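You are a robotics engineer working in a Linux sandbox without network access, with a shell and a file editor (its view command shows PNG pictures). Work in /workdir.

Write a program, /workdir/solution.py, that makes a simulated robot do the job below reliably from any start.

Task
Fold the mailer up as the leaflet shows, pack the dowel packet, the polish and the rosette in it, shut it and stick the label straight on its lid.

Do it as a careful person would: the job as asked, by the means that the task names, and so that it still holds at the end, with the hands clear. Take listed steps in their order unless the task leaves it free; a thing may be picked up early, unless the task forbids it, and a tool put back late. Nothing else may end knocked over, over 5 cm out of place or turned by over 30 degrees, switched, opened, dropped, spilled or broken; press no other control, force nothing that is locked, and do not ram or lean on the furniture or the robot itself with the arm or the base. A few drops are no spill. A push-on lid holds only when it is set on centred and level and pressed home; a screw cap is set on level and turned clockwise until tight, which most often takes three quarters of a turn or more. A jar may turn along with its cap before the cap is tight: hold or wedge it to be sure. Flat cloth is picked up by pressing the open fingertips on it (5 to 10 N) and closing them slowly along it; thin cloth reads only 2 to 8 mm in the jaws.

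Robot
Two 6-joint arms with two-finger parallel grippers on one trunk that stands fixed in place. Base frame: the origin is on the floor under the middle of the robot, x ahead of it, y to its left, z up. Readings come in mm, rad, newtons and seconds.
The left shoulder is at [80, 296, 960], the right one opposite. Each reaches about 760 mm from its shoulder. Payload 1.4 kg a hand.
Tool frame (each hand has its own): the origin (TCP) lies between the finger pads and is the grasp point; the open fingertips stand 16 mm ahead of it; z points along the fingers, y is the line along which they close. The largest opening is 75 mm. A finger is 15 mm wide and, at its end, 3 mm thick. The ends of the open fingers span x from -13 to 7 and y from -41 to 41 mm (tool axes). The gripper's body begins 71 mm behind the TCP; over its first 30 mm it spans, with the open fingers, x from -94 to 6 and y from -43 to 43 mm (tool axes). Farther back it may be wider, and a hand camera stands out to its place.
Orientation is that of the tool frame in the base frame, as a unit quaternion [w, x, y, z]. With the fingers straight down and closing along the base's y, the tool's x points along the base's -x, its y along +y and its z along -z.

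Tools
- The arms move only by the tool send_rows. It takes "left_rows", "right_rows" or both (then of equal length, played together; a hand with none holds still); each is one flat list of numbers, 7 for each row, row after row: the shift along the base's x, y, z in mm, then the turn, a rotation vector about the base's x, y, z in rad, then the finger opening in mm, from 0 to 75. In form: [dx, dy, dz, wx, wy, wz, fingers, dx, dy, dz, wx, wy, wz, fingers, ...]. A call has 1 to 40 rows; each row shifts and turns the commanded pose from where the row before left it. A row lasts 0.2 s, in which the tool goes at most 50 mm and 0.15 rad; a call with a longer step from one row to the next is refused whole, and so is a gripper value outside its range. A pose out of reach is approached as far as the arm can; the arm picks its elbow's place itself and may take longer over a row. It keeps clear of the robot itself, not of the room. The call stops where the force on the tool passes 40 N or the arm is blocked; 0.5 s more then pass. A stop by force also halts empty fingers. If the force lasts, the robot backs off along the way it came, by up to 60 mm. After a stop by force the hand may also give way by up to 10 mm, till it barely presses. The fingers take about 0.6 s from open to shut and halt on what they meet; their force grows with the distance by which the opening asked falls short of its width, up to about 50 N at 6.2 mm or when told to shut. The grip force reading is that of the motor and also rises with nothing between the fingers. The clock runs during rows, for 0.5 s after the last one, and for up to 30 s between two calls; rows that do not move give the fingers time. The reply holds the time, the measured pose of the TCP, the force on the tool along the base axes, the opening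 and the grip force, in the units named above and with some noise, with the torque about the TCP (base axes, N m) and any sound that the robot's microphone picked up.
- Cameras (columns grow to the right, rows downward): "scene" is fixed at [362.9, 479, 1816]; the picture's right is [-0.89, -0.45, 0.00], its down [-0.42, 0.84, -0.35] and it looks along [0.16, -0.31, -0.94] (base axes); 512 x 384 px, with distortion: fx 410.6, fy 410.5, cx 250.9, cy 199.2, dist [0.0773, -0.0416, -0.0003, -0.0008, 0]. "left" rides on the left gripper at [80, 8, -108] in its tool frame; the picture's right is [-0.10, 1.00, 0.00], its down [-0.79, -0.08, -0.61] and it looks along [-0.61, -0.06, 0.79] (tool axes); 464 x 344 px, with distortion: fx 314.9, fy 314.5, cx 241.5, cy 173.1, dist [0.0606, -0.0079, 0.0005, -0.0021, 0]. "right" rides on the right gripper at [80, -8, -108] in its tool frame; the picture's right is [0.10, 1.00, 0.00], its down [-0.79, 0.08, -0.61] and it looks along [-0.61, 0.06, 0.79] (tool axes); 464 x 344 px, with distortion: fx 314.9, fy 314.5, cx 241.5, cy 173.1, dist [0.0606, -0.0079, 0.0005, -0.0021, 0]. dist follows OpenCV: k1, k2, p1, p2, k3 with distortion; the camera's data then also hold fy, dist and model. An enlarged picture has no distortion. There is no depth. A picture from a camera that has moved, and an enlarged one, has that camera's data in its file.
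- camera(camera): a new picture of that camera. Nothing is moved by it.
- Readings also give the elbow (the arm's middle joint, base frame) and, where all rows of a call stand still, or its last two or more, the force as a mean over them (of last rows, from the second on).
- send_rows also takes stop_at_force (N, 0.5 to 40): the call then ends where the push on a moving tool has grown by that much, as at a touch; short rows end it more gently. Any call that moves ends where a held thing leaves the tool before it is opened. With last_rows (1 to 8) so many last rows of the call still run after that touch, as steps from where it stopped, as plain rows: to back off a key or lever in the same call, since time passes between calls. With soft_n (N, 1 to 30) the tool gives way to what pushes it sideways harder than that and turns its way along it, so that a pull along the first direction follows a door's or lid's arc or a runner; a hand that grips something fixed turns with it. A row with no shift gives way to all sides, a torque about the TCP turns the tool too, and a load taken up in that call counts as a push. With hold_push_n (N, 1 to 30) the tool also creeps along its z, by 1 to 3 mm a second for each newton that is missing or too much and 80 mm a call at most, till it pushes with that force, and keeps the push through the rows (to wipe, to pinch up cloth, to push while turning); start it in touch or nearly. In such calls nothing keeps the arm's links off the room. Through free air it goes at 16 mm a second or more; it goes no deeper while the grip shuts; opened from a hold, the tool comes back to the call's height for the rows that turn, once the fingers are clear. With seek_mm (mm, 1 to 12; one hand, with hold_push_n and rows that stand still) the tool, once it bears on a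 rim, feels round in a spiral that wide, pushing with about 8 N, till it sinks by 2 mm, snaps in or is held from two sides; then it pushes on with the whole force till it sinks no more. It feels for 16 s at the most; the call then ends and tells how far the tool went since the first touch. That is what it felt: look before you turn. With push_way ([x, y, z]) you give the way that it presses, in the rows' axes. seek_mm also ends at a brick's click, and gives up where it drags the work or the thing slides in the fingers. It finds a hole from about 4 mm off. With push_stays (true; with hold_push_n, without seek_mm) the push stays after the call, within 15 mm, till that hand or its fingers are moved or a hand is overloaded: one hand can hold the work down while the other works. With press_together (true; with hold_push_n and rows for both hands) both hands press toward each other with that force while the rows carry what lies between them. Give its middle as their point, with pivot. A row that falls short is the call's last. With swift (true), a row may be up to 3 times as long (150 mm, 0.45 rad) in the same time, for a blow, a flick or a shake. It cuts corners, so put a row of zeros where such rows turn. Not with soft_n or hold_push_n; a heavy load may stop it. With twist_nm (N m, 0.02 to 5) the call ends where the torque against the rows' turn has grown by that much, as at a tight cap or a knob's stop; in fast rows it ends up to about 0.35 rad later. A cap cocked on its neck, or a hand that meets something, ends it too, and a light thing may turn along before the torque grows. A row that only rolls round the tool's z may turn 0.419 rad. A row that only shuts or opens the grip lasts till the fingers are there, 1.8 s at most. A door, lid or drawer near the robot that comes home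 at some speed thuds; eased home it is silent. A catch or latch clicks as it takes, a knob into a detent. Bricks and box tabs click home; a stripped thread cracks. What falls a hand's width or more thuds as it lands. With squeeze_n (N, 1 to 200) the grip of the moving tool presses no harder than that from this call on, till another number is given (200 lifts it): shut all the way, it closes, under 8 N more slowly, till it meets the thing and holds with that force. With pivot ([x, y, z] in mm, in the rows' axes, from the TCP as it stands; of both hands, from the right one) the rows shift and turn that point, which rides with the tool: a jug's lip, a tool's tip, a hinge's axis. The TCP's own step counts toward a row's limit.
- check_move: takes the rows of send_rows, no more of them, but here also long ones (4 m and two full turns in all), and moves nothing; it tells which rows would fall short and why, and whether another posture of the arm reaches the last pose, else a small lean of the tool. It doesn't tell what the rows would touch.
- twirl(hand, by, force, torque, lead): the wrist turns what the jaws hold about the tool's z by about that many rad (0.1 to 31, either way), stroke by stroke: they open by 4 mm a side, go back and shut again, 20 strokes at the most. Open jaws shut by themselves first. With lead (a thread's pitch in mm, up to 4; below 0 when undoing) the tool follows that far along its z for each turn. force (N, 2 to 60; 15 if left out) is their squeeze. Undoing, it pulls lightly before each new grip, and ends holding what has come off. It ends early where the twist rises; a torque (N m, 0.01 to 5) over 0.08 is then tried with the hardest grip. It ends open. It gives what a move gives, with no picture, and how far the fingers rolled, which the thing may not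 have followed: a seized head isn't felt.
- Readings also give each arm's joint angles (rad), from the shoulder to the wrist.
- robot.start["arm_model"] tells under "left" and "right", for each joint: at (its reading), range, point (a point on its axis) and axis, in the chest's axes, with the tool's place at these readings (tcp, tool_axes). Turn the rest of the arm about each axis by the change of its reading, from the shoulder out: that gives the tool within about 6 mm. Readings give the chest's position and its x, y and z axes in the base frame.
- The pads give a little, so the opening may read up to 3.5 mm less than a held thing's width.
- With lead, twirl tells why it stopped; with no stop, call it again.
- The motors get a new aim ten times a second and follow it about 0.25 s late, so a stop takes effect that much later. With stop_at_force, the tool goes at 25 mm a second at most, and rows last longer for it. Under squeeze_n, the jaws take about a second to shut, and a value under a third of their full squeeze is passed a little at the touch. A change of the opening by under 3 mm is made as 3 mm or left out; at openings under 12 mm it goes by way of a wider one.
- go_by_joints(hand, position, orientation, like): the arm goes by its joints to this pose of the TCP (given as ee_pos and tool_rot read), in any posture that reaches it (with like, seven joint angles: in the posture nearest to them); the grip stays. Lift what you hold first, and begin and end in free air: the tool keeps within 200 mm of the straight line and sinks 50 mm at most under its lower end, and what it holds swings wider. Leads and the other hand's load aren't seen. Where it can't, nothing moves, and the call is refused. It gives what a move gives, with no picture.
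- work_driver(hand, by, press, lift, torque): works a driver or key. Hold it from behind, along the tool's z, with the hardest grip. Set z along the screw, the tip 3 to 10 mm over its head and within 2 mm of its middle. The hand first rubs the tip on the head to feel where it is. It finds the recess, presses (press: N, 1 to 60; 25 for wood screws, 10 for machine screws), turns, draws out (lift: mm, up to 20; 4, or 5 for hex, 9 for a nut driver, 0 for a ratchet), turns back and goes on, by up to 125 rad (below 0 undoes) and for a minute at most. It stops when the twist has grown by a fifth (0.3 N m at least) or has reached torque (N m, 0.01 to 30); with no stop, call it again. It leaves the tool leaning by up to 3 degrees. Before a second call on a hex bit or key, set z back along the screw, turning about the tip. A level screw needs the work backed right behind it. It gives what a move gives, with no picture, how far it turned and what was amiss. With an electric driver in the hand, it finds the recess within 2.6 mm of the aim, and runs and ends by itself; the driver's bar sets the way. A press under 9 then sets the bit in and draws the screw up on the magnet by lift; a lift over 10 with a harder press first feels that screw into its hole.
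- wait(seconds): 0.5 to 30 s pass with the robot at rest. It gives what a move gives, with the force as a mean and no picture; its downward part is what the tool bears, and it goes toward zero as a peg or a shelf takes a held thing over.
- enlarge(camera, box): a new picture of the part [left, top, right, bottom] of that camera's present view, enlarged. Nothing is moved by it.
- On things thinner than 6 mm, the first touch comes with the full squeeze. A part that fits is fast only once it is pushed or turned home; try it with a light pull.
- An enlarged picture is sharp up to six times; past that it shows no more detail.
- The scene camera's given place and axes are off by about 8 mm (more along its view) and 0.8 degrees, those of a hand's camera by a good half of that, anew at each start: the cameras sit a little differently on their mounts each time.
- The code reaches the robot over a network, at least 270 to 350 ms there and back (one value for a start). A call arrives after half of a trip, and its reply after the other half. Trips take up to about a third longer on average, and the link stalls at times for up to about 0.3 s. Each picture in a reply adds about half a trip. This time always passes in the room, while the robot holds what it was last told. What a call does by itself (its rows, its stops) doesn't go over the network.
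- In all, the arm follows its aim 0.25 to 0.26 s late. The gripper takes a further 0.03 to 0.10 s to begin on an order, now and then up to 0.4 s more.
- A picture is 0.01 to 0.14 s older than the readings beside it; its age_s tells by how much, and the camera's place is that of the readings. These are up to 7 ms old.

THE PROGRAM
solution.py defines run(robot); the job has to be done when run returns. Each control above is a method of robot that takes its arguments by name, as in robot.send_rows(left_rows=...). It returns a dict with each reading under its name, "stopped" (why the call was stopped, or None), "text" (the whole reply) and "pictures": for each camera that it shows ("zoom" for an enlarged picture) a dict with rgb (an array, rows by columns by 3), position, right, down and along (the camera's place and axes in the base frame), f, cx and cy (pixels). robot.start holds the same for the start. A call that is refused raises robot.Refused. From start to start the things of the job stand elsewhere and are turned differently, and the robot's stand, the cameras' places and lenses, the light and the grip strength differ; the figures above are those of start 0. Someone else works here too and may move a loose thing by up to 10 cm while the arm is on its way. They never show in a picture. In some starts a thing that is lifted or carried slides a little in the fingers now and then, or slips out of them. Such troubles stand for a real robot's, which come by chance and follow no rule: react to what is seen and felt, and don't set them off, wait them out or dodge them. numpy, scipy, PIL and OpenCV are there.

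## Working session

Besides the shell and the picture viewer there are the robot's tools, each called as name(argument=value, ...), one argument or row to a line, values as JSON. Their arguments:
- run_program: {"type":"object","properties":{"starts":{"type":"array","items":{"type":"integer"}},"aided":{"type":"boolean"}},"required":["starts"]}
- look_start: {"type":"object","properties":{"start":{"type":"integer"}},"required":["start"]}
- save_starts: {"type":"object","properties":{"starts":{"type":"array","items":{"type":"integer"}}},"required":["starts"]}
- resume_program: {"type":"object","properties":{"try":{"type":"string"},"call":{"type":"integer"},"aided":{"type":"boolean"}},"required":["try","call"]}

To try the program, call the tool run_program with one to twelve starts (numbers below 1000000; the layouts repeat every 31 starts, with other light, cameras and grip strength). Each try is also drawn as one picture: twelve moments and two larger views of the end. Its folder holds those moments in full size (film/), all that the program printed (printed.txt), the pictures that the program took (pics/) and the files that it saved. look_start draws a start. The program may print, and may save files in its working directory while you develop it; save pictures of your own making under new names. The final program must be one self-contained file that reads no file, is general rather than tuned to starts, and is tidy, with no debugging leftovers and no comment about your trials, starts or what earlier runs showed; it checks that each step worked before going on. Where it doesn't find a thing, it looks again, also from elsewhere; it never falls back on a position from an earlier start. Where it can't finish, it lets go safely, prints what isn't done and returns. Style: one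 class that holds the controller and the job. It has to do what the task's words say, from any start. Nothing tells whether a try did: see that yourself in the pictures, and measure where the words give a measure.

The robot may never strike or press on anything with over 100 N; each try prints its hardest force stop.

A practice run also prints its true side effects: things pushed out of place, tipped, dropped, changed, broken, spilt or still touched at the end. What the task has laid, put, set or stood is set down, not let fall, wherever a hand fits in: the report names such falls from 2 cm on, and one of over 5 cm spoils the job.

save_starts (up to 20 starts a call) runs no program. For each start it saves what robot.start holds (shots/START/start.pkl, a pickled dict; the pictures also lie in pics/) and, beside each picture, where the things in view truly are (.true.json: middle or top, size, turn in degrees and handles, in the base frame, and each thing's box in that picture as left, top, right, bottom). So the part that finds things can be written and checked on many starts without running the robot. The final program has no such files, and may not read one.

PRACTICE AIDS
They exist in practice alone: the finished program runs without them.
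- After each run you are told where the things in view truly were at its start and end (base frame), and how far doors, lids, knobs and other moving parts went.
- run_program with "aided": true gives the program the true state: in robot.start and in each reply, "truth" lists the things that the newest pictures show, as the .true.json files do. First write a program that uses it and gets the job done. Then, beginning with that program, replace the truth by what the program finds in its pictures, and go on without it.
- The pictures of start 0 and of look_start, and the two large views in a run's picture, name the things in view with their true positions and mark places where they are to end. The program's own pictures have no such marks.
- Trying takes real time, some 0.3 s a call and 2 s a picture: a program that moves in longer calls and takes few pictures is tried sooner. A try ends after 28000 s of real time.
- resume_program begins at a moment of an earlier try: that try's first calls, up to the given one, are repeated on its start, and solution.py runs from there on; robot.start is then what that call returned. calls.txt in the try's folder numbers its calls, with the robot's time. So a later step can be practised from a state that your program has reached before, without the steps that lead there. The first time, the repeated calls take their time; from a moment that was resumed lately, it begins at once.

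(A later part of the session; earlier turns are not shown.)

View /workdir/pics/a.png

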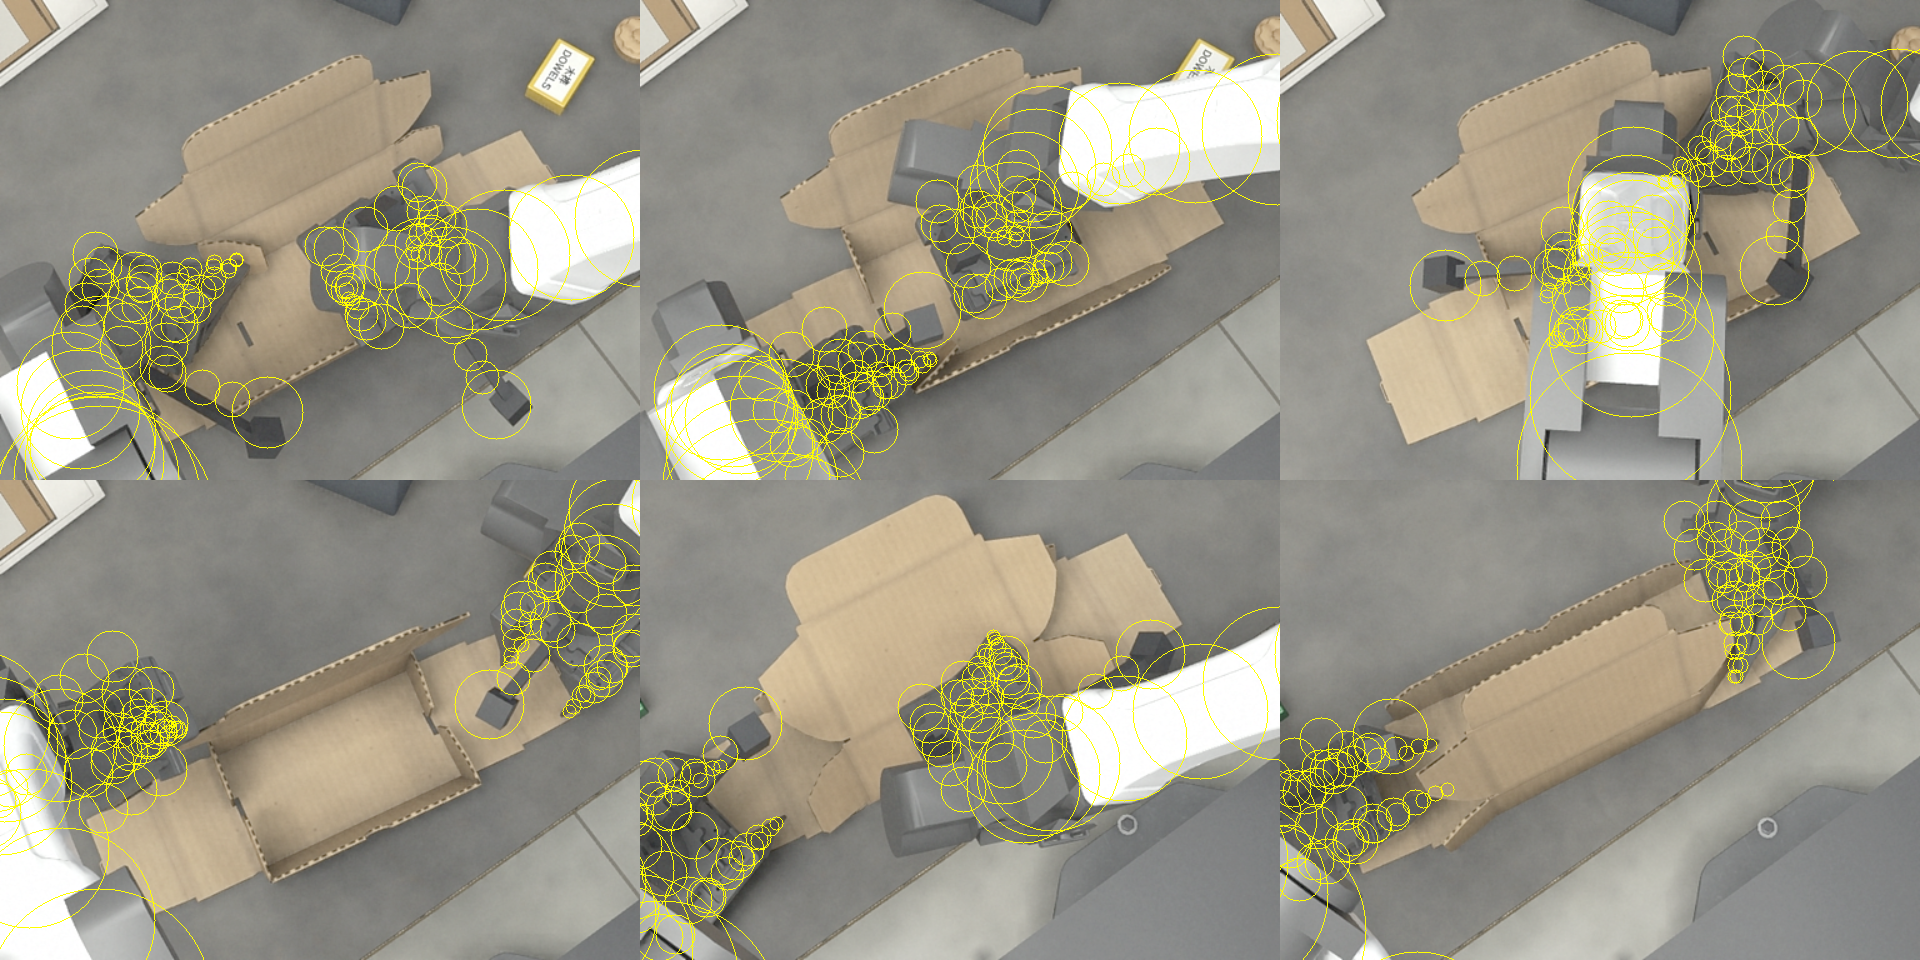

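```bash
cd /workdir/dev; wc -l src/*.py *.py; cat src/10_head.py
```

```text
   395 src/10_head.py
   350 src/20_arm.py
   248 src/30_vision.py
   126 src/40_find.py
   112 src/45_inspect.py
   180 src/50_plan.py
   154 src/60_fold.py
   129 src/70_do.py
    88 src/80_job.py
   525 base.py
    23 cal1.py
    42 cal2.py
    33 cal3.py
    40 cal4.py
    52 dev.py
    42 dry.py
    19 ed.py
    38 exp.py
  1782 job.py
    14 lag.py
   115 lib.py
    12 mont.py
    32 off.py
    18 rect.py
    14 tip.py
    54 vis.py
    19 vis2.py
    89 wrap.py
  4745 total
"""Fold a mailer from its flat blank, pack three things in it, shut it and label it.

Units are mm, N and degrees; joint angles are in rad. Poses are those of the true fingertips. The box's own frame
has its origin under the middle of the base, x to the right of the box, y toward the lid and z up.
"""
from itertools import product

import cv2
import numpy as np
from scipy.ndimage import distance_transform_edt, map_coordinates, uniform_filter1d
from scipy.optimize import least_squares
from scipy.sparse import csr_matrix
from scipy.sparse.csgraph import dijkstra
from scipy.spatial import cKDTree
from scipy.spatial.distance import cdist
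from scipy.spatial.transform import Rotation

TABLE = 740.0
CARD = 3.0
X, Y, Z = np.eye(3)
MIDDLE = np.array([450.0, 150.0, TABLE])

SIDES = {"left": -1, "right": 1}
OTHER = {"left": "right", "right": "left"}
JOINTS = [0, 1, 3, 4, 5, 6]
TIP = np.array([-1.0, 0.0, 16.0])
DOWN = np.diag([-1.0, 1.0, -1.0])
FRICTION = np.radians([0.36, 1.45, 0.95, 0.85, 0.9, 0.78])
# Spread of the commanded pose (shift, turn) and of the joints' friction: at first, and what each move adds.
DOUBT = np.r_[[3.0] * 3, [0.008] * 3, 0.25 * FRICTION]
DRIFT = np.r_[[0.25] * 3, [0.0004] * 3, 0.015 * FRICTION]
DEADBAND = np.radians([0.05, 0.05, 0.07, 0.1, 0.1, 0.3])
PLAY = np.radians([0.2, 0.08, 0.05, 0.06, 0.1, 0.09])
STIFFNESS = np.array([80e3, 80e3, 80e3, 11e3, 11e3, 11e3])
# Spread of an arm's errors: joint zeros, foot shift and tilt, camera shift and turn, sag, link lengths.
ARM_ERRORS = np.r_[0.015, 0.03, 0.03, 0.04, 0.04, 0.05, [10.0] * 3, 0.006, 0.012, 0.005, [4.5] * 3, [0.007] * 3,
                   0.002, 0.002, 0.01, [3.0] * 4]
ARM_USUAL = np.r_[np.zeros(10), -0.022, np.zeros(10), -5, 0, -2, -3]

# Balls that cover a hand, from the fingertips back: x, y, z from the tips, the finger they ride on, radius.
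HAND = np.array([(x, s * y, z, s, r) for x, y, z, r in
                 [(0, 1, -5, 6), (-1, 2, -17, 7), (-13, 2, -20, 7), (-4, 5, -38, 10), (-24, 5, -40, 10),
                  (-7, 9, -60, 13), (-30, 9, -60, 13), (-50, 9, -66, 13),
                  (-10, 12, -80, 15), (-44, 12, -80, 15), (-78, 12, -82, 15)] for s in (-1, 1)]
                + [(x, y, -101, 0, 17) for x in (-9, -44, -78) for y in (-40, -14, 14, 40)]
                + [(-44, 0, -140, 0, 36), (-44, 0, -182, 0, 38), (8, 0, -135, 0, 14), (35, 0, -133, 0, 13),
                   (58, 0, -130, 0, 13), (84, 0, -127, 0, 26)], float)
# Points along the four edges of a finger, from the tip of its pad.
FINGER = np.array([(x, y, -back) for back in np.arange(0, 56, 1.5)
                   for x in (7, -7 - 0.75 * back) for y in (0, np.interp(back, (0, 2, 28, 58), (1.5, 3, 7, 19)))])
# Balls along the links: link, part of its length, radius.
ARM = [(2, 0.5, 40), (1, 1.0, 42), (1, 0.8, 38), (1, 0.6, 40), (1, 0.4, 44), (1, 0.2, 50), (1, 0.0, 52), (0, 0.6, 45)]
RADII = np.r_[HAND[:, 4], [r for _, _, r in ARM]]
# How much nearer each ball may come to the card and the table while the fingers work on them.
TOUCH = np.r_[[60] * 6, [16] * 16, np.zeros(len(RADII) - 22)]

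# The blank's right half: parent, a point on the hinge, the way out from the hinge, outline.
HALF_BLANK = {
    "base": (None, (0, 0), (0, 1), [(0, -51.6), (93.2, -51.6), (93.2, 51.6), (0, 51.6)]),
    "front wall": ("base", (0, -51.6), (0, -1),
                   [(0, -93), (5.2, -94.4), (9.1, -98.2), (10.5, -103.8), (89.7, -103.8), (89.7, -51.6), (0, -51.6)]),
    "back wall": ("base", (0, 51.6), (0, 1), [(0, 51.6), (89.7, 51.6), (89.7, 104.6), (0, 104.6)]),
    "lid": ("back wall", (0, 104.6), (0, 1), [(0, 104.6), (81.5, 104.6), (81.5, 204), (0, 204)]),
    "tuck": ("lid", (0, 204), (0, 1),
             [(0, 204), (77, 204), (77, 229.5), (75.6, 237), (70.7, 245.3), (63, 250.2), (55, 251.7), (0, 251.7)]),
    "front ear": ("front wall", (89.7, -72), (1, 0),
                  [(89.7, -101.8), (111, -100.4), (135.5, -85.8), (135.5, -58.3), (131.5, -54), (89.7, -54)]),
    "back ear": ("back wall", (89.7, 72), (1, 0),
                 [(89.7, 54.7), (131.5, 54.7), (135.7, 58.5), (135.7, 86), (111, 100.6), (89.7, 102.3)]),
    "wing": ("lid", (81.5, 162), (1, 0), [(81.5, 107), (88.5, 108.3), (96.5, 112), (104.5, 118.5), (112, 127.5),
                                          (125.4, 149.5), (125.4, 182.5), (81.5, 197.5)]),
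    "outer wall": ("base", (93.2, 0), (1, 0),
                   [(93.2, -51.6), (100, -52.6), (146.2, -52.6), (146.2, 52.4), (100, 52.4), (93.2, 51.6)]),
    "wall top": ("outer wall", (146.2, 0), (1, 0), [(146.2, -48.8), (153.15, -48.4), (153.15, 48.4), (146.2, 48.8)]),
    "inner wall": ("wall top", (153.15, 0), (1, 0), [(153.15, -48.4), (202, -45.7), (202, -9), (204.4, -8),
                                                     (204.4, 8), (202, 9), (202, 45.7), (153.15, 48.4)]),
}
# Each wall with the last panel in its row, and the row's length.
ROWS = {"front wall": ("front wall", 52.2), "back wall": ("tuck", 200.1),
        "left outer wall": ("left inner wall", 108.8), "right outer wall": ("right inner wall", 108.8)}
SLOT = (83.6, 88.0, 10.7)
# A crease gives way at this moment for each mm of its length, and keeps a share of the angle beyond its give.
CREASE, KEEPS, GIVE = 0.75, 0.64, 14.0
BALANCE = np.array([0.0, 52.0, 0.0])

# The things to pack: length, width (0 if round), height.
THINGS = {"dowel packet": (56, 36, 20), "polish": (45, 0, 18), "rosette": (42, 0, 18)}
LABEL = (60.0, 80.0)
FEEDER = (120.0, 118.0, 75.0)
# How an edge shows: against what is not card, against other card, or by the dashes of its cut flutes.
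BARE, SHADE, FLUTES = range(3)
CELL = 4.0
GRID = np.stack(np.meshgrid(np.arange(120, 1000, CELL), np.arange(-680, 760, CELL), [TABLE], indexing="ij"), -1)[:, :, 0]


def vec(*a):
    return np.array(a, float)


def unit(v):
    return v / np.linalg.norm(v, axis=-1, keepdims=True)


def exp(v):
    return cv2.Rodrigues(np.asarray(v, float))[0]


def log(R):
    w = 0.5 * vec(R[2, 1] - R[1, 2], R[0, 2] - R[2, 0], R[1, 0] - R[0, 1])
    s, c = np.linalg.norm(w), 0.5 * (np.trace(R) - 1)
    if s < 1e-4:
        return w if c > 0 else cv2.Rodrigues(R)[0].ravel()
    return w * np.arctan2(s, c) / s


def turn(axis, degrees):
    return exp(np.asarray(axis) * np.radians(degrees))


def cos(degrees):
    return np.cos(np.radians(degrees))


def sin(degrees):
    return np.sin(np.radians(degrees))


def heading(v):
    return np.degrees(np.arctan2(v[1], v[0]))


def wrap(degrees, period=360):
    return (degrees + period / 2) % period - period / 2


def cross(a, b):
    return np.stack([a[..., 1] * b[..., 2] - a[..., 2] * b[..., 1], a[..., 2] * b[..., 0] - a[..., 0] * b[..., 2],
                     a[..., 0] * b[..., 1] - a[..., 1] * b[..., 0]], -1)


def dot(a, b):
    return (a * b).sum(-1)


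def tool_axes(along, across):
    """Axes of a hand whose fingers point one way and close as nearly as they can along another."""
    z = unit(np.asarray(along, float))
    y = unit(across - z * (z @ across))
    return np.array([cross(y, z), y, z]).T


def pusher(push, tilt, lean, flip):
    """Axes of a hand that closes along a level way; its tips tilt ahead along that way and lean to its left."""
    tilted = turn(cross(Z, push), -tilt)
    return tool_axes(tilted @ turn(push, lean) @ -Z, flip * tilted @ push)


def leaning(rng, most, count):
    """Random axes of a hand that points down or leans by up to so much."""
    angles = rng.uniform((0, 0, -180), (360, most, 180), (count, 3))
    return Rotation.from_euler("ZYZ", angles, degrees=True).as_matrix() @ DOWN


def reaching(foot, tips):
    """Axes of a hand that leans out from its arm's foot as suits the reach to these places."""
    out = (tips - foot)[..., :2]
    tilt = np.interp(np.linalg.norm(out, axis=-1), (250, 450, 680), (0, -22, -52))
    return Rotation.from_euler("ZY", np.stack([heading(out.T), tilt], -1), degrees=True).as_matrix() @ DOWN


def levers(tcp, R, points, axes):
    """How far the hand's weight hangs out from the shoulder, the elbow and the wrist."""
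    return cross(tcp + R @ vec(-40, 0, -120) - points[1:4], axes[1:4])[:, 2]


def line(a, b, step):
    """Postures along the straight way from one to another."""
    n = int(np.abs((b - a) * [1.3, 1.3, 1.1, 0.8, 0.8, 0.6]).max() / step) + 1
    return a + (b - a) * (np.arange(n)[:, None] + 1) / n


def camera_axes(pic):
    u, _, vt = np.linalg.svd(np.array([pic["right"], pic["down"], pic["along"]], float).T)
    return u @ vt


def pixel(d, pic):
    """Pixels of points given in the camera's own axes."""
    z = np.maximum(d[..., 2], 1.0)
    x, y = d[..., 0] / z, d[..., 1] / z
    k = pic.get("dist", np.zeros(5))
    r2 = np.minimum(x * x + y * y, 2.0)
    m = 1 + k[0] * r2 + k[1] * r2 * r2
    return np.stack([pic["f"] * (x * m + 2 * k[2] * x * y + k[3] * (r2 + 2 * x * x)) + pic["cx"],
                     pic.get("fy", pic["f"]) * (y * m + k[2] * (r2 + 2 * y * y) + 2 * k[3] * x * y) + pic["cy"]], -1)


def project(points, pic):
    return pixel((points - pic["at"]) @ pic["R"], pic)


def rays(uv, pic):
    """Unit rays through pixels, in the base frame."""
    d = np.zeros(np.shape(uv)[:-1] + (3,)) + Z
    for _ in range(4):
        d[..., :2] += (uv - pixel(d, pic)) / pic["f"]
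    return unit(d) @ pic["R"].T


def sample(image, uv, outside=0.0):
    return map_coordinates(image, np.moveaxis(uv[..., ::-1], -1, 0), order=1, cval=outside)


def on_plane(uv, pic, z):
    """Where the rays through pixels meet a level plane."""
    d = rays(np.asarray(uv, float), pic)
    return pic["at"] + d * ((z - pic["at"][2]) / np.minimum(d[..., 2], -1e-3))[..., None]


def blobs(mask):
    """Outlines of the separate parts of a mask."""
    found = cv2.findContours(mask.astype(np.uint8), cv2.RETR_EXTERNAL, cv2.CHAIN_APPROX_NONE)[0]
    return [contour[:, 0] for contour in found if len(contour) > 12]


def filled(shape, polygon):
    return cv2.fillPoly(np.zeros(shape, np.uint8), [np.round(polygon).astype(np.int32)], 1) > 0


def hull(points):
    return cv2.convexHull(np.asarray(points, np.float32))[:, 0]


def block(middle, size, yaw=0.0):
    """Points through a box, or a disc if it has no width, that stands at a place on the table."""
    length, width, height = size
    if width:
        plan = np.array(list(product(*(np.linspace(-a / 2, a / 2, int(a / 10) + 2) for a in (length, width)))))
    else:
        plan = np.array([(r * cos(a), r * sin(a)) for r in (length / 5, length / 2) for a in range(0, 360, 20)])
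    points = [np.c_[plan, np.full(len(plan), z)] for z in np.linspace(0, height, int(height / 12) + 2)]
    return np.concatenate(points) @ turn(Z, yaw).T + vec(middle[0], middle[1], TABLE)


def disc(radius):
    return cv2.getStructuringElement(cv2.MORPH_ELLIPSE, (2 * radius + 1,) * 2)


def blank_panels():
    """Each panel's hinge, its map (4 pixels a mm), and points over its face and along its rim."""
    panels = {}
    for part, (parent, hinge, way, outline) in HALF_BLANK.items():
        outline = np.array(outline, float)
        if way[0] == 0:
            layouts = [(part, parent, 1, np.r_[outline, outline[::-1] * [-1, 1]])]
        else:
            layouts = [(f"{side} {part}", parent if parent in panels else f"{side} {parent}", s, outline[::s] * [s, 1])
                       for side, s in SIDES.items()]
        for name, mother, s, polygon in layouts:
            polygon = polygon[(polygon[:, 0] != 0) | (part == "front wall") & (polygon[:, 1] < -60)]
            loops = [polygon] + [vec((a, -SLOT[2]), (a, SLOT[2]), (b, SLOT[2]), (b, -SLOT[2]))
                                 for a, b in (SLOT[:2], (-SLOT[1], -SLOT[0])) if part == "base"]
            rim, normals = [], []
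            for loop in loops:
                for a, b in zip(loop, np.roll(loop, -1, 0)):
                    length = np.linalg.norm(b - a)
                    count = int((length - 1) / 4)
                    for u in (np.arange(count) + 0.5) / max(count, 1):
                        rim.append([*(a + (b - a) * (1.5 + u * (length - 3)) / length), CARD / 2])
                        normals.append([(b - a)[1] / length, (a - b)[0] / length, 0])
            corner = polygon.min(0) - 1
            image = np.zeros((4 * (np.ptp(polygon, axis=0) + 2)).astype(int)[::-1], np.uint8)
            cv2.fillPoly(image, [np.round(4 * (loop - corner)).astype(np.int32) for loop in loops], 1)
            face = np.argwhere(image[14::28, 14::28])[:, ::-1] * 7 + 3.5 + corner
            out = vec(s * way[0], way[1], 0)
            panels[name] = dict(parent=mother, hinge=vec(s * hinge[0], hinge[1], CARD / 2), out=out, axis=cross(out, Z),
                                corner=corner, map=image, rim=np.array(rim), normals=np.array(normals),
                                points=np.r_[rim, np.c_[face, np.full(len(face), CARD / 2)]],
                                chain=[name] + (panels[mother]["chain"] if mother else []))
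            reach = (polygon - panels[name]["hinge"][:2]) @ out[:2]
            panels[name]["moment"] = CREASE * np.ptp(polygon[reach < 1] @ cross(out, Z)[:2])
    return panels


def over(name, points):
    """Which points, given in the flat blank's frame, lie over or under a panel."""
    panel = PANELS[name]
    size = np.array(panel["map"].shape[::-1])
    u, v = np.clip(4 * (points[:, :2] - panel["corner"]) + 0.5, 0, size - 1).astype(int).T
    return panel["map"][v, u] > 0


PANELS = blank_panels()
NAMES = list(PANELS)
# All points along the panels' rims: their panels, their ways out, and which lie on a cut, not on a crease.
RIM, OUTWARD = (np.concatenate([PANELS[name][key] for name in NAMES]) for key in ("rim", "normals"))
OWNER = np.repeat(np.arange(len(NAMES)), [len(PANELS[name]["rim"]) for name in NAMES])
CUT = ~np.any([over(name, RIM + 0.7 * OUTWARD) for name in NAMES], 0)
# For each crease, the panels that it carries.
RIDES = {name: np.array([name in PANELS[other]["chain"] for other in NAMES]) for name in NAMES}


def panel_frames(angles):
    """For each panel, the turn and shift that take it from the flat blank to its folded place."""
    frames = {"base": (np.eye(3), np.zeros(3))}
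    for name in NAMES[1:]:
        panel = PANELS[name]
        R, t = frames[panel["parent"]]
        folded = R @ turn(panel["axis"], angles[name])
        frames[name] = folded, t + (R - folded) @ panel["hinge"]
    return frames


def card_points(angles):
    return np.concatenate([PANELS[name]["points"] @ R.T + t for name, (R, t) in panel_frames(angles).items()])


def touching(angles, name, point, R, lead):
    """Where a pad's tip is when its finger touches a panel's outer face near a point, and the way that it pushes.

    The finger is the one on the side of the tool's y given by lead; with lead 0 the fingers are shut."""
    axes, shift = panel_frames(angles)[name]
    finger = np.concatenate([FINGER * [1, side, 1] for side in ([lead] if lead else [1, -1])])
    points = finger @ R.T @ axes + point
    return axes @ (point - points[over(name, points), 2].max(initial=0) * Z) + shift, axes[:, 2]


def sole(R, opening=0.0):
    """How far the fingers' lowest corner lies below the middle of their tips."""
    return -min(((FINGER * [1, s, 1] + s * opening / 2 * Y) @ R[2]).min() for s in (1, -1))


def span(rest):
    """How far a crease that rests at an angle bends on before it gives way."""
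    return max(rest, 0) * (1 / KEEPS - 1) + GIVE


def spring(name, rest, angle):
    """The moment with which a crease resists at an angle."""
    return PANELS[name]["moment"] * np.clip((angle - rest) / span(rest), 0.02, 1)


def sprung(angle):
    """The angle to which a crease springs back from this one."""
    return KEEPS * (angle - GIVE)


def bowed(angles, names, point, push):
    """The angles of the creases between a push on a point and the crease that it works on."""
    panels = {name: PANELS[name] for name in names}
    return {name: angles[name] + span(angles[name]) * min(push * (point - p["hinge"]) @ p["out"] / p["moment"], 1)
            for name, p in panels.items()}


def needed_press(holds, tips, forces):
    """How hard each of some points must be held down, for the mailer neither to slide nor to tip under these pushes."""
    twist = np.abs(cross(tips - holds[:, None], forces)[..., 2]) / np.where(np.abs(holds[:, :1]) < 93.2, 90, 45)
    press = (forces[:, 2] + (np.linalg.norm(forces[:, :2], axis=1) + twist) / 0.55).max(1)
    for way, edge in ((X, 93.2), (-X, 93.2), (Y, 51.6), (-Y, 51.6)):
        tipping = (forces[:, 2] * (edge - tips @ way) + forces @ way * tips[:, 2]).max()
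        lever = edge - holds @ way
        hinged = tipping + forces[:, 2].max() * 60 * (lever < -53) - 65
        press = np.maximum(press, np.where(lever > 0, (tipping - 50) / np.maximum(lever, 1), hinged))
    return press


def guesses(**ranges):
    """All combinations of some folds' angles."""
    return [dict(zip(ranges, angles)) for angles in product(*ranges.values())]


def stop(tip, R, opening=0.0, folds=None, force=0 * Z):
    """A pose on a hand's way in the box's frame, with the folds that have changed by then and the push it takes."""
    return dict(tip=tip, R=R, opening=opening, folds=folds or {}, force=force)


def cast(origin, directions, frames):
    """The panel that each ray meets first (-1 for none), and how far off."""
    first, distance = np.full(len(directions), -1), np.full(len(directions), 1e5)
    for name, (R, t) in frames.items():
        o, d = (origin - t) @ R, directions @ R
        far = ((CARD if o[2] > CARD / 2 else 0) - o[2]) / np.where(d[:, 2] == 0, 1e-9, d[:, 2])
        hit = over(name, o + far[:, None] * d) & (far > 0) & (far < distance)
        first[hit], distance[hit] = NAMES.index(name), far[hit]
    return first, distance


def box_frame(place):
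    return turn(Z, place[2]), vec(place[0], place[1], TABLE)


class Failure(Exception):
    """A step that could not be done."""
```

```bash
cd /workdir/dev; cat src/20_arm.py
```

```text
class MailerJob:
    """The controller of both arms, and the job."""

    def __init__(self, robot):
        self.robot = robot
        self.now = robot.start
        self.lens = robot.start["pictures"]
        self.rng = np.random.default_rng(0)
        self.chain, self.mount, self.fix, self.apex = {}, {}, {}, {}
        self.aim, self.command, self.friction, self.doubt, self.way, self.grip = {}, {}, {}, {}, {}, {}
        self.scene_fix, self.corrected = np.zeros(6), {hand: 0 * Z for hand in SIDES}
        self.sightings, self.away = [], list(SIDES)
        self.place, self.angles = None, dict.fromkeys(NAMES[1:], 0.0)
        self.best = dict(self.angles)
        self.edge, self.end, self.clutter, self.things = 0.0, -1000.0, np.zeros((0, 3)), {}
        self.label, self.feeder = None, np.zeros((0, 3))
        self.map_room()
        for hand in SIDES:
            self.chain[hand] = self.read_chain(robot.start["arm_model"][hand])
            self.fix[hand] = np.zeros(len(ARM_ERRORS))
            self.chain[hand]["zero"] += self.chain[hand]["at"] - self.solve(hand, *self.true_pose(
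                hand, self.chain[hand]["at"])[:2])[0]
            self.fix[hand] = ARM_USUAL.copy()
            self.aim[hand], self.command[hand] = self.joints(hand), self.joints(hand)
            self.friction[hand], self.doubt[hand], self.way[hand] = FRICTION.copy(), np.diag(DOUBT ** 2), np.zeros(6)
            self.grip[hand] = 75.0
            p, R = self.forward(hand, self.aim[hand])[:2]
            self.mount[hand] = R.T @ (self.lens[hand]["position"] - p), R.T @ camera_axes(self.lens[hand])

    # ---------------------------------------------------------------- kinematics

    def read_chain(self, model):
        lift = vec(*self.now["chest position"]).round(-1)
        axes, points = unit(np.array(model["axis"], float)[JOINTS]), np.array(model["point"])[JOINTS] + lift
        u, _, vt = np.linalg.svd(np.array(model["tool_axes"], float).T)
        tcp, wrist = np.array(model["tcp"]) + lift, points[4] + axes[4] * dot(points[5] - points[4], axes[4])
        foot = vec(*points[0, :2], points[1, 2])
        return dict(at=np.array(model["at"])[JOINTS], range=np.array(model["range"])[JOINTS], point=points, axis=axes,
                    tcp=tcp, R=u @ vt, foot=foot, hand=(tcp - wrist) @ u @ vt + TIP, zero=np.zeros(6),
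                    sign=np.where([1, 0, 0, 0, 1, 1], -np.sign(axes[0, 2]), 1),
                    bones=np.linalg.norm(np.diff([foot, *points[1:4], wrist], axis=0), axis=1))

    def forward(self, hand, q):
        """TCP pose by the motors' model, with the joints' points and axes."""
        c = self.chain[hand]
        R, t, points, axes = np.eye(3), np.zeros(3), [], []
        for point, axis, angle in zip(c["point"], c["axis"], q - c["at"]):
            points.append(R @ point + t)
            axes.append(R @ axis)
            R = R @ exp(axis * angle)
            t = points[-1] - R @ point
        return R @ c["tcp"] + t, R @ c["R"], np.array(points), np.array(axes)

    def true_pose(self, hand, q, fix=None):
        """Fingertip pose with the calibration applied, and its Jacobian."""
        fix = self.fix[hand] if fix is None else fix
        p, R, points, axes = self.forward(hand, q + fix[:6])
        sag = fix[18:21] * levers(p, R, points, axes) / 100
        move = sag @ cross(axes[1:4], p - points[1:4]) + fix[21:25] @ unit(np.diff(points[:5], axis=0))
        tilt = exp(fix[9:12])
        R = tilt @ exp(sag @ axes[1:4]) @ R
        tip = tilt @ (p + move - MIDDLE) + MIDDLE + fix[6:9] + R @ TIP
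        return tip, R, np.vstack([cross(axes, p + R @ TIP - points).T, axes.T])

    def solve(self, hand, tips, Rs):
        """Rough joint angles for many poses at once, and how far they keep from the joints' limits."""
        c, fix = self.chain[hand], self.fix[hand]
        tilt, (offset, upper, fore, knuckle) = exp(fix[9:12]), c["bones"] + fix[21:25]
        Rs = tilt.T @ Rs
        w = (tips - MIDDLE - fix[6:9]) @ tilt + MIDDLE - Rs @ c["hand"] - c["foot"]
        out = unit(w * [1, 1, 0])
        side, z = cross(Z, out), Rs[..., 2]
        pitch = np.arctan2(dot(z, out), z[..., 2]) % (2 * np.pi)
        r, h = dot(w, out) - offset - knuckle * np.sin(pitch), w[..., 2] - knuckle * np.cos(pitch)
        bend = np.arccos(np.clip((r * r + h * h - upper ** 2 - fore ** 2) / (2 * upper * fore), -1, 1))
        lean = np.arctan2(r, h) - np.arctan2(fore * np.sin(bend), upper + fore * np.cos(bend))
        q = np.stack([-np.arctan2(out[..., 1], out[..., 0]), lean, bend, pitch - lean - bend,
                      np.arcsin(np.clip(dot(z, side), -1, 1)),
                      np.arctan2(-dot(Rs[..., 0], side), dot(Rs[..., 1], side))], -1)
        q = q * c["sign"] + c["zero"] - fix[:6]
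        low, high = c["range"].T
        return q, np.minimum(np.minimum(q - low, high - q).min(-1), bend - 0.3)

    def balls(self, hand, q, opening):
        """Centres of the balls that cover an arm, for many joint angles at once."""
        c, fix = self.chain[hand], self.fix[hand]
        a = np.moveaxis((q + fix[:6] - c["zero"]) * c["sign"], -1, 0)[..., None]
        out = X * np.cos(a[0]) - Y * np.sin(a[0])
        side = cross(Z, out)
        bones = c["bones"] + fix[21:25]
        points = [c["foot"] + bones[0] * out]
        for length, pitch in zip(bones[1:], np.cumsum(a[1:4], 0)):
            along = out * np.sin(pitch) + Z * np.cos(pitch)
            points.append(points[-1] + length * along)
        z, y = along * np.cos(a[4]) + side * np.sin(a[4]), side * np.cos(a[4]) - along * np.sin(a[4])
        y = y * np.cos(a[5]) + cross(y, z) * np.sin(a[5])
        local = HAND[:, :3] + c["hand"] + np.multiply.outer(opening, HAND[:, 3])[..., None] * Y / 2
        centres = np.concatenate([points[3][..., None, :] + local @ np.stack([cross(y, z), y, z], -2),
                                  np.stack([points[i] + u * (points[i + 1] - points[i]) for i, u, _ in ARM], -2)], -2)
        return (centres - MIDDLE) @ exp(fix[9:12]).T + MIDDLE + fix[6:9]

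    def inverse(self, hand, tip, R, q=None):
        """Joint angles for a true fingertip pose."""
        weight = vec(1, 1, 1, 120, 120, 120)
        low, high = self.chain[hand]["range"].T + [[0.03], [-0.03]]
        low[2] += 0.25
        q = np.clip(self.solve(hand, tip, R)[0] if q is None else q, low, high)
        for _ in range(30):
            p1, R1, J = self.true_pose(hand, q)
            e = np.r_[tip - p1, log(R @ R1.T)] * weight
            if np.linalg.norm(e) < 0.05:
                break
            J = J * weight[:, None]
            step = np.linalg.solve(J.T @ J + 10 * np.eye(6), J.T @ e)
            q = np.clip(q + step * min(1.0, 0.4 / np.abs(step).max()), low, high)
        if np.linalg.norm(e) > 5:
            raise Failure(f"the {hand} hand cannot reach {np.round(tip)}")
        return q

    def joints(self, hand):
        """The motors' angles, steadied with the reading of the TCP."""
        q = np.array(self.now[hand + "_joint angles"], float)[JOINTS]
        p, _, points, axes = self.forward(hand, q)
        J = cross(axes, p - points).T
        return q + J.T @ np.linalg.solve(J @ J.T + 200 ** 2 * np.eye(3), self.now[hand + "_ee_pos"] - p)

    def links(self, hand):
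        return self.joints(hand) - PLAY * self.way[hand]

    def pose(self, hand):
        return self.true_pose(hand, self.links(hand))[:2]

    def goal(self, hand):
        return self.true_pose(hand, self.aim[hand])[:2]

    def force(self, hand):
        return np.array(self.now[hand + "_wrist_force"], float)

    def width(self, hand):
        return self.now[hand + "_gripper_width"]

    # ---------------------------------------------------------------- motion

    def call(self, name, **args):
        reply = getattr(self.robot, name)(**args)
        if "left_ee_pos" in reply:
            self.now = reply
        return reply

    def play(self, plans, **options):
        """Send lists of (commanded joint angles, opening), one list for each hand."""
        count = max(len(plan) for plan in plans.values())
        for first in range(0, count, 40):
            args = {}
            for hand, plan in plans.items():
                rows = []
                p0, R0 = self.forward(hand, self.command[hand])[:2]
                for i in range(first, min(count, first + 40)):
                    self.command[hand], self.grip[hand] = plan[min(i, len(plan) - 1)]
                    p1, R1 = self.forward(hand, self.command[hand])[:2]
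                    rows += [*(p1 - p0), *log(R1 @ R0.T), self.grip[hand]]
                    p0, R0 = p1, R1
                args[hand + "_rows"] = [float(v) for v in rows]
            reply = self.call("send_rows", **args, **options)
            if reply["stopped"] or "out of reach" in reply["text"]:
                reply["stopped"] = reply["stopped"] or "out of reach"
                for hand in plans:
                    self.command[hand], self.aim[hand] = self.joints(hand), self.links(hand)
                    self.doubt[hand][:6, :6] += np.diag((4 * DOUBT[:6]) ** 2)
                break
        return reply

    def burden(self, hand, q):
        """How the joints' friction scales with the weight that they bear in a posture."""
        return np.r_[1, (0.05, 0.6, 0.85) + np.abs(levers(*self.forward(hand, q))) / (400, 700, 330), 1, 1]

    def track(self, hand, path):
        """Commands that take the joints along (angles, opening, force), ahead of their friction, and ease out."""
        plan, last, at = [], self.command[hand], self.links(hand)
        lead = np.clip((last - at) / (self.friction[hand] * self.burden(hand, at) + PLAY), -1, 1)
        for q, grip, force in path:
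            friction, moves = self.friction[hand] * self.burden(hand, q), np.abs(q - at) > DEADBAND
            self.way[hand] = np.where(moves, np.sign(q - at), self.way[hand])
            lead, at = np.where(moves, self.way[hand], lead), np.where(moves, q, at)
            steps = [at + lead * (friction + PLAY)]
            if force is not None:
                give = self.true_pose(hand, q)[2][:3].T @ force / STIFFNESS
                ahead = np.where(np.abs(q - self.aim[hand]) > 4e-4, lead, np.tanh(give / 0.005))
                steps = [q + give + ahead * (friction + PLAY)]
            if not plan and np.abs(steps[0] - q + self.aim[hand] - last).max() > 0.01:
                steps.insert(0, steps[0] - q + self.aim[hand])
            for step in steps:
                (p0, R0), (p1, R1) = self.forward(hand, last)[:2], self.forward(hand, step)[:2]
                n = int(max(np.linalg.norm(p1 - p0) / 46, np.linalg.norm(log(R1 @ R0.T)) / 0.135)) + 1
                plan += [(last + (step - last) * (i + 1) / n, grip) for i in range(n)]
                last = step
            self.aim[hand] = q
        before = plan[-2][0] if len(plan) > 1 else self.command[hand]
        return plan[:-1] + [(before + share * (last - before), plan[-1][1]) for share in (0.55, 0.85, 1, 1)]

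    def learn_friction(self, hand, before):
        """After a move through free air, the joints' lags show their friction and where the command truly stands."""
        q, way = self.joints(hand), self.way[hand]
        burden, inverse = way * self.burden(hand, q), np.linalg.inv(self.true_pose(hand, q)[2])
        surplus = self.command[hand] - q - burden * self.friction[hand]
        k = (np.abs(q - before) > 0.002) | (way * surplus > 0)
        H, P = np.c_[inverse, np.diag(burden)][k], self.doubt[hand] + np.diag(DRIFT ** 2)
        noise = inverse[k] * (DOUBT[:6] / 3) ** 2 @ inverse[k].T + 0.0025 ** 2 * np.eye(k.sum())
        gain = P @ H.T @ np.linalg.inv(H @ P @ H.T + noise)
        change = gain @ surplus[k]
        self.command[hand], self.doubt[hand] = self.command[hand] - inverse @ change[:6], P - gain @ H @ P
        self.friction[hand] = np.clip(self.friction[hand] + change[6:], 0.4 * FRICTION, 2 * FRICTION)

    def trace(self, hand, stops, step):
        """Joint path along straight lines through stops of (tip, axes, opening, force); None keeps a value."""
        q, grip, path = self.aim[hand], self.grip[hand], []
        p0, R0 = self.goal(hand)
        for stop in stops:
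            p1, R1, opening, force = (*stop, None, None, None)[:4]
            p1, R1 = p0 if p1 is None else p1, R0 if R1 is None else R1
            start, grip = grip, grip if opening is None else float(opening)
            spin = log(R1 @ R0.T)
            n = int(max(np.linalg.norm(p1 - p0) / step, np.linalg.norm(spin) / min(0.12, step / 100),
                        abs(grip - start) / (2 * step))) + 1
            for u in (np.arange(n) + 1) / n:
                q = self.inverse(hand, p0 + (p1 - p0) * u, exp(spin * u) @ R0, q)
                path.append((q, start + (grip - start) * u, force))
            p0, R0 = p1, R1
        return path

    def move(self, hand, *stops, step=15.0, exact=None, rest=0, **options):
        return self.move_both({hand: stops}, step, exact, rest, **options)

    def move_both(self, stops, step=15.0, exact=None, rest=0, **options):
        """With exact (mm), the move ends in free air and is repeated till the tips are that near their goal."""
        before = {hand: self.joints(hand) for hand in stops}
        paths = {hand: self.trace(hand, way, step) for hand, way in stops.items()}
        plans = {hand: self.track(hand, path) for hand, path in paths.items()}
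        reply = self.play({hand: plan + plan[-1:] * (1 if exact else rest) for hand, plan in plans.items()}, **options)
        for again in (True, True, True, False) if exact and not reply["stopped"] else ():
            plans = {}
            for hand in before:
                self.learn_friction(hand, before[hand])
                (p, R), (goal, axes) = self.pose(hand), self.goal(hand)
                if again and np.linalg.norm(np.r_[p - goal, 50 * log(R @ axes.T)]) > exact:
                    plans[hand] = self.track(hand, [(self.aim[hand], self.grip[hand], None)])
            before = {hand: self.joints(hand) for hand in plans}
            if plans:
                self.play(plans)
        return reply

    def map_room(self, without=None):
        """Work out how far each place over the table is from all that stands on it, but for the mailer."""
        groups = [thing["points"] for name, thing in self.things.items() if name != without]
        index = np.round((np.concatenate([self.clutter, self.feeder, *groups]) - GRID[0, 0]) / (2 * CELL)).astype(int)
        free = np.ones((*GRID[::2, ::2].shape[:2], 64), bool)
        free[tuple(index[((index >= 0) & (index < free.shape)).all(1)].T)] = free[-1, -1, -1] = False
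        self.room = 2 * CELL * distance_transform_edt(free).astype(np.float32) - 2

    def clearance(self, points):
        """How far points are from the robot's stand and from the things on the table."""
        x, y, z = np.moveaxis(points, -1, 0)
        plate = np.hypot(np.maximum(x - 168, 0), np.maximum(z - 853, 0))
        feet = np.hypot(np.maximum(np.hypot(x - 60, np.abs(y) - 300) - 62, 0), np.maximum(z - 985, 0))
        index = np.moveaxis(points - GRID[0, 0], -1, 0) / (2 * CELL)
        return np.min([plate, feet, map_coordinates(self.room, index, order=1, mode="nearest")], 0)

    def gaps(self, balls, card=None, place=None, other=None, touch=0.0):
        """Each ball's distance from the table, the card, the robot's body, the other things and the other arm."""
        gap = np.hypot(np.maximum(balls[..., 2] - TABLE, 0), np.maximum(self.edge - balls[..., 0], 0))
        if card is not None:
            M, origin = box_frame(place)
            gap = np.minimum(gap, card.query((balls - origin) @ M, distance_upper_bound=100)[0] - CARD / 2)
        gap = np.minimum(gap + touch, self.clearance(balls))
        if other is not None:
            gap = np.minimum(gap, (cdist(balls.reshape(-1, 3), other) - RADII).min(1).reshape(gap.shape))
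        return gap - RADII

    def surroundings(self, hand):
        other = self.balls(OTHER[hand], self.links(OTHER[hand]), self.width(OTHER[hand]))
        card = None if self.place is None else cKDTree(card_points(self.angles))
        return card, self.place, other

    def free_route(self, hand, goal, opening, load):
        """Postures that lead to a goal round whatever is in the way: two trees grow toward each other."""
        start, around = self.aim[hand], self.surroundings(hand)
        low, high = self.chain[hand]["range"].T + [[0.1], [-0.1]]
        low[2] += 0.45

        def spare(q):
            return self.gaps(self.balls(hand, q, opening), *around) - load * (np.arange(len(RADII)) < 2)

        def advance(a, b):
            q = line(a, b, 0.035)
            needs = [np.minimum(gap + 40 * np.abs(q - end).max(1)[:, None], margin) for end, gap in ends]
            blocked = (spare(q) < np.minimum(*needs)).any(1)
            return np.r_[[a], q][blocked.argmax() * 3 // 4] if blocked.any() else b

        def backed(q, scatter):
            _, R, J = self.true_pose(hand, q)
            shift = self.rng.random(2) @ [Z, -R[:, 2]] + self.rng.normal(0, 0.25, 3)
            return q + scatter * np.clip(np.linalg.solve(J, np.r_[70 * shift, self.rng.normal(0, 0.06, 3)]), -0.6, 0.6)

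        ends, trees = [(end, spare(end) - 1.5) for end in (start, goal)], ([[start]], [[goal]])
        for i in range(900):
            margin = np.interp(i, (100, 500), (25, 11))
            if i % 4 < 2:
                tree = trees[1 - i % 2]
                target = backed(tree[self.rng.integers(len(tree))][-1], min(i, 1))
            else:
                target = start + (goal - start) * self.rng.random() + self.rng.normal((0, -0.4, 0, 0.25, 0, 0), 0.3)
            target, halves = np.clip(target, low, high), []
            for tree in trees[::1 if i % 2 else -1]:
                route = min(tree, key=lambda route: np.abs(route[-1] - target).sum())
                halves.append(route + [advance(route[-1], target)])
                target = halves[-1][-1]
                if np.abs(target - route[-1]).max() > 0.02:
                    tree.append(halves[-1])
            if np.array_equal(halves[0][-1], halves[1][-1]):
                route, short = (halves[0] + halves[1][-2::-1])[::1 if i % 2 else -1], [start]
                while len(route) > 1:
                    skip = next((n for n in range(len(route) - 1, 1, -1) if advance(route[0], route[n]) is route[n]), 1)
                    route = route[skip:]
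                    short.append(route[0])
                return short
        raise Failure(f"the {hand} arm finds no free way")

    def travel(self, hand, goal, opening=None, load=0.0):
        """Go by the joints through free air; a load reaches that far round the fingertips."""
        opening = self.grip[hand] if opening is None else opening
        route = self.free_route(hand, goal, opening, load)
        self.away = [other for other in self.away if other != hand] + [hand]
        path = [(q, opening, None) for a, b in zip(route, route[1:]) for q in line(a, b, 0.075)]
        plan, before = self.track(hand, path), self.joints(hand)
        if self.play({hand: plan + plan[-1:]})["stopped"]:
            raise Failure(f"the {hand} arm met something on its way")
        self.learn_friction(hand, before)

    def go(self, hand, tip, R, opening=None, load=0.0):
        self.travel(hand, self.inverse(hand, tip, R), opening, load)

    def park(self, *hands):
        """Take these hands aside, the one that moved last first."""
        for hand in [hand for hand in self.away[::-1] if hand in hands]:
            out = vec(0.45, -0.9 * SIDES[hand], 0)
            self.go(hand, self.chain[hand]["foot"] + 270 * out, turn(Z, heading(out)) @ DOWN)
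            self.away.remove(hand)
            self.fix[hand][6:9] -= self.corrected[hand]
            self.corrected[hand] = 0 * Z
```

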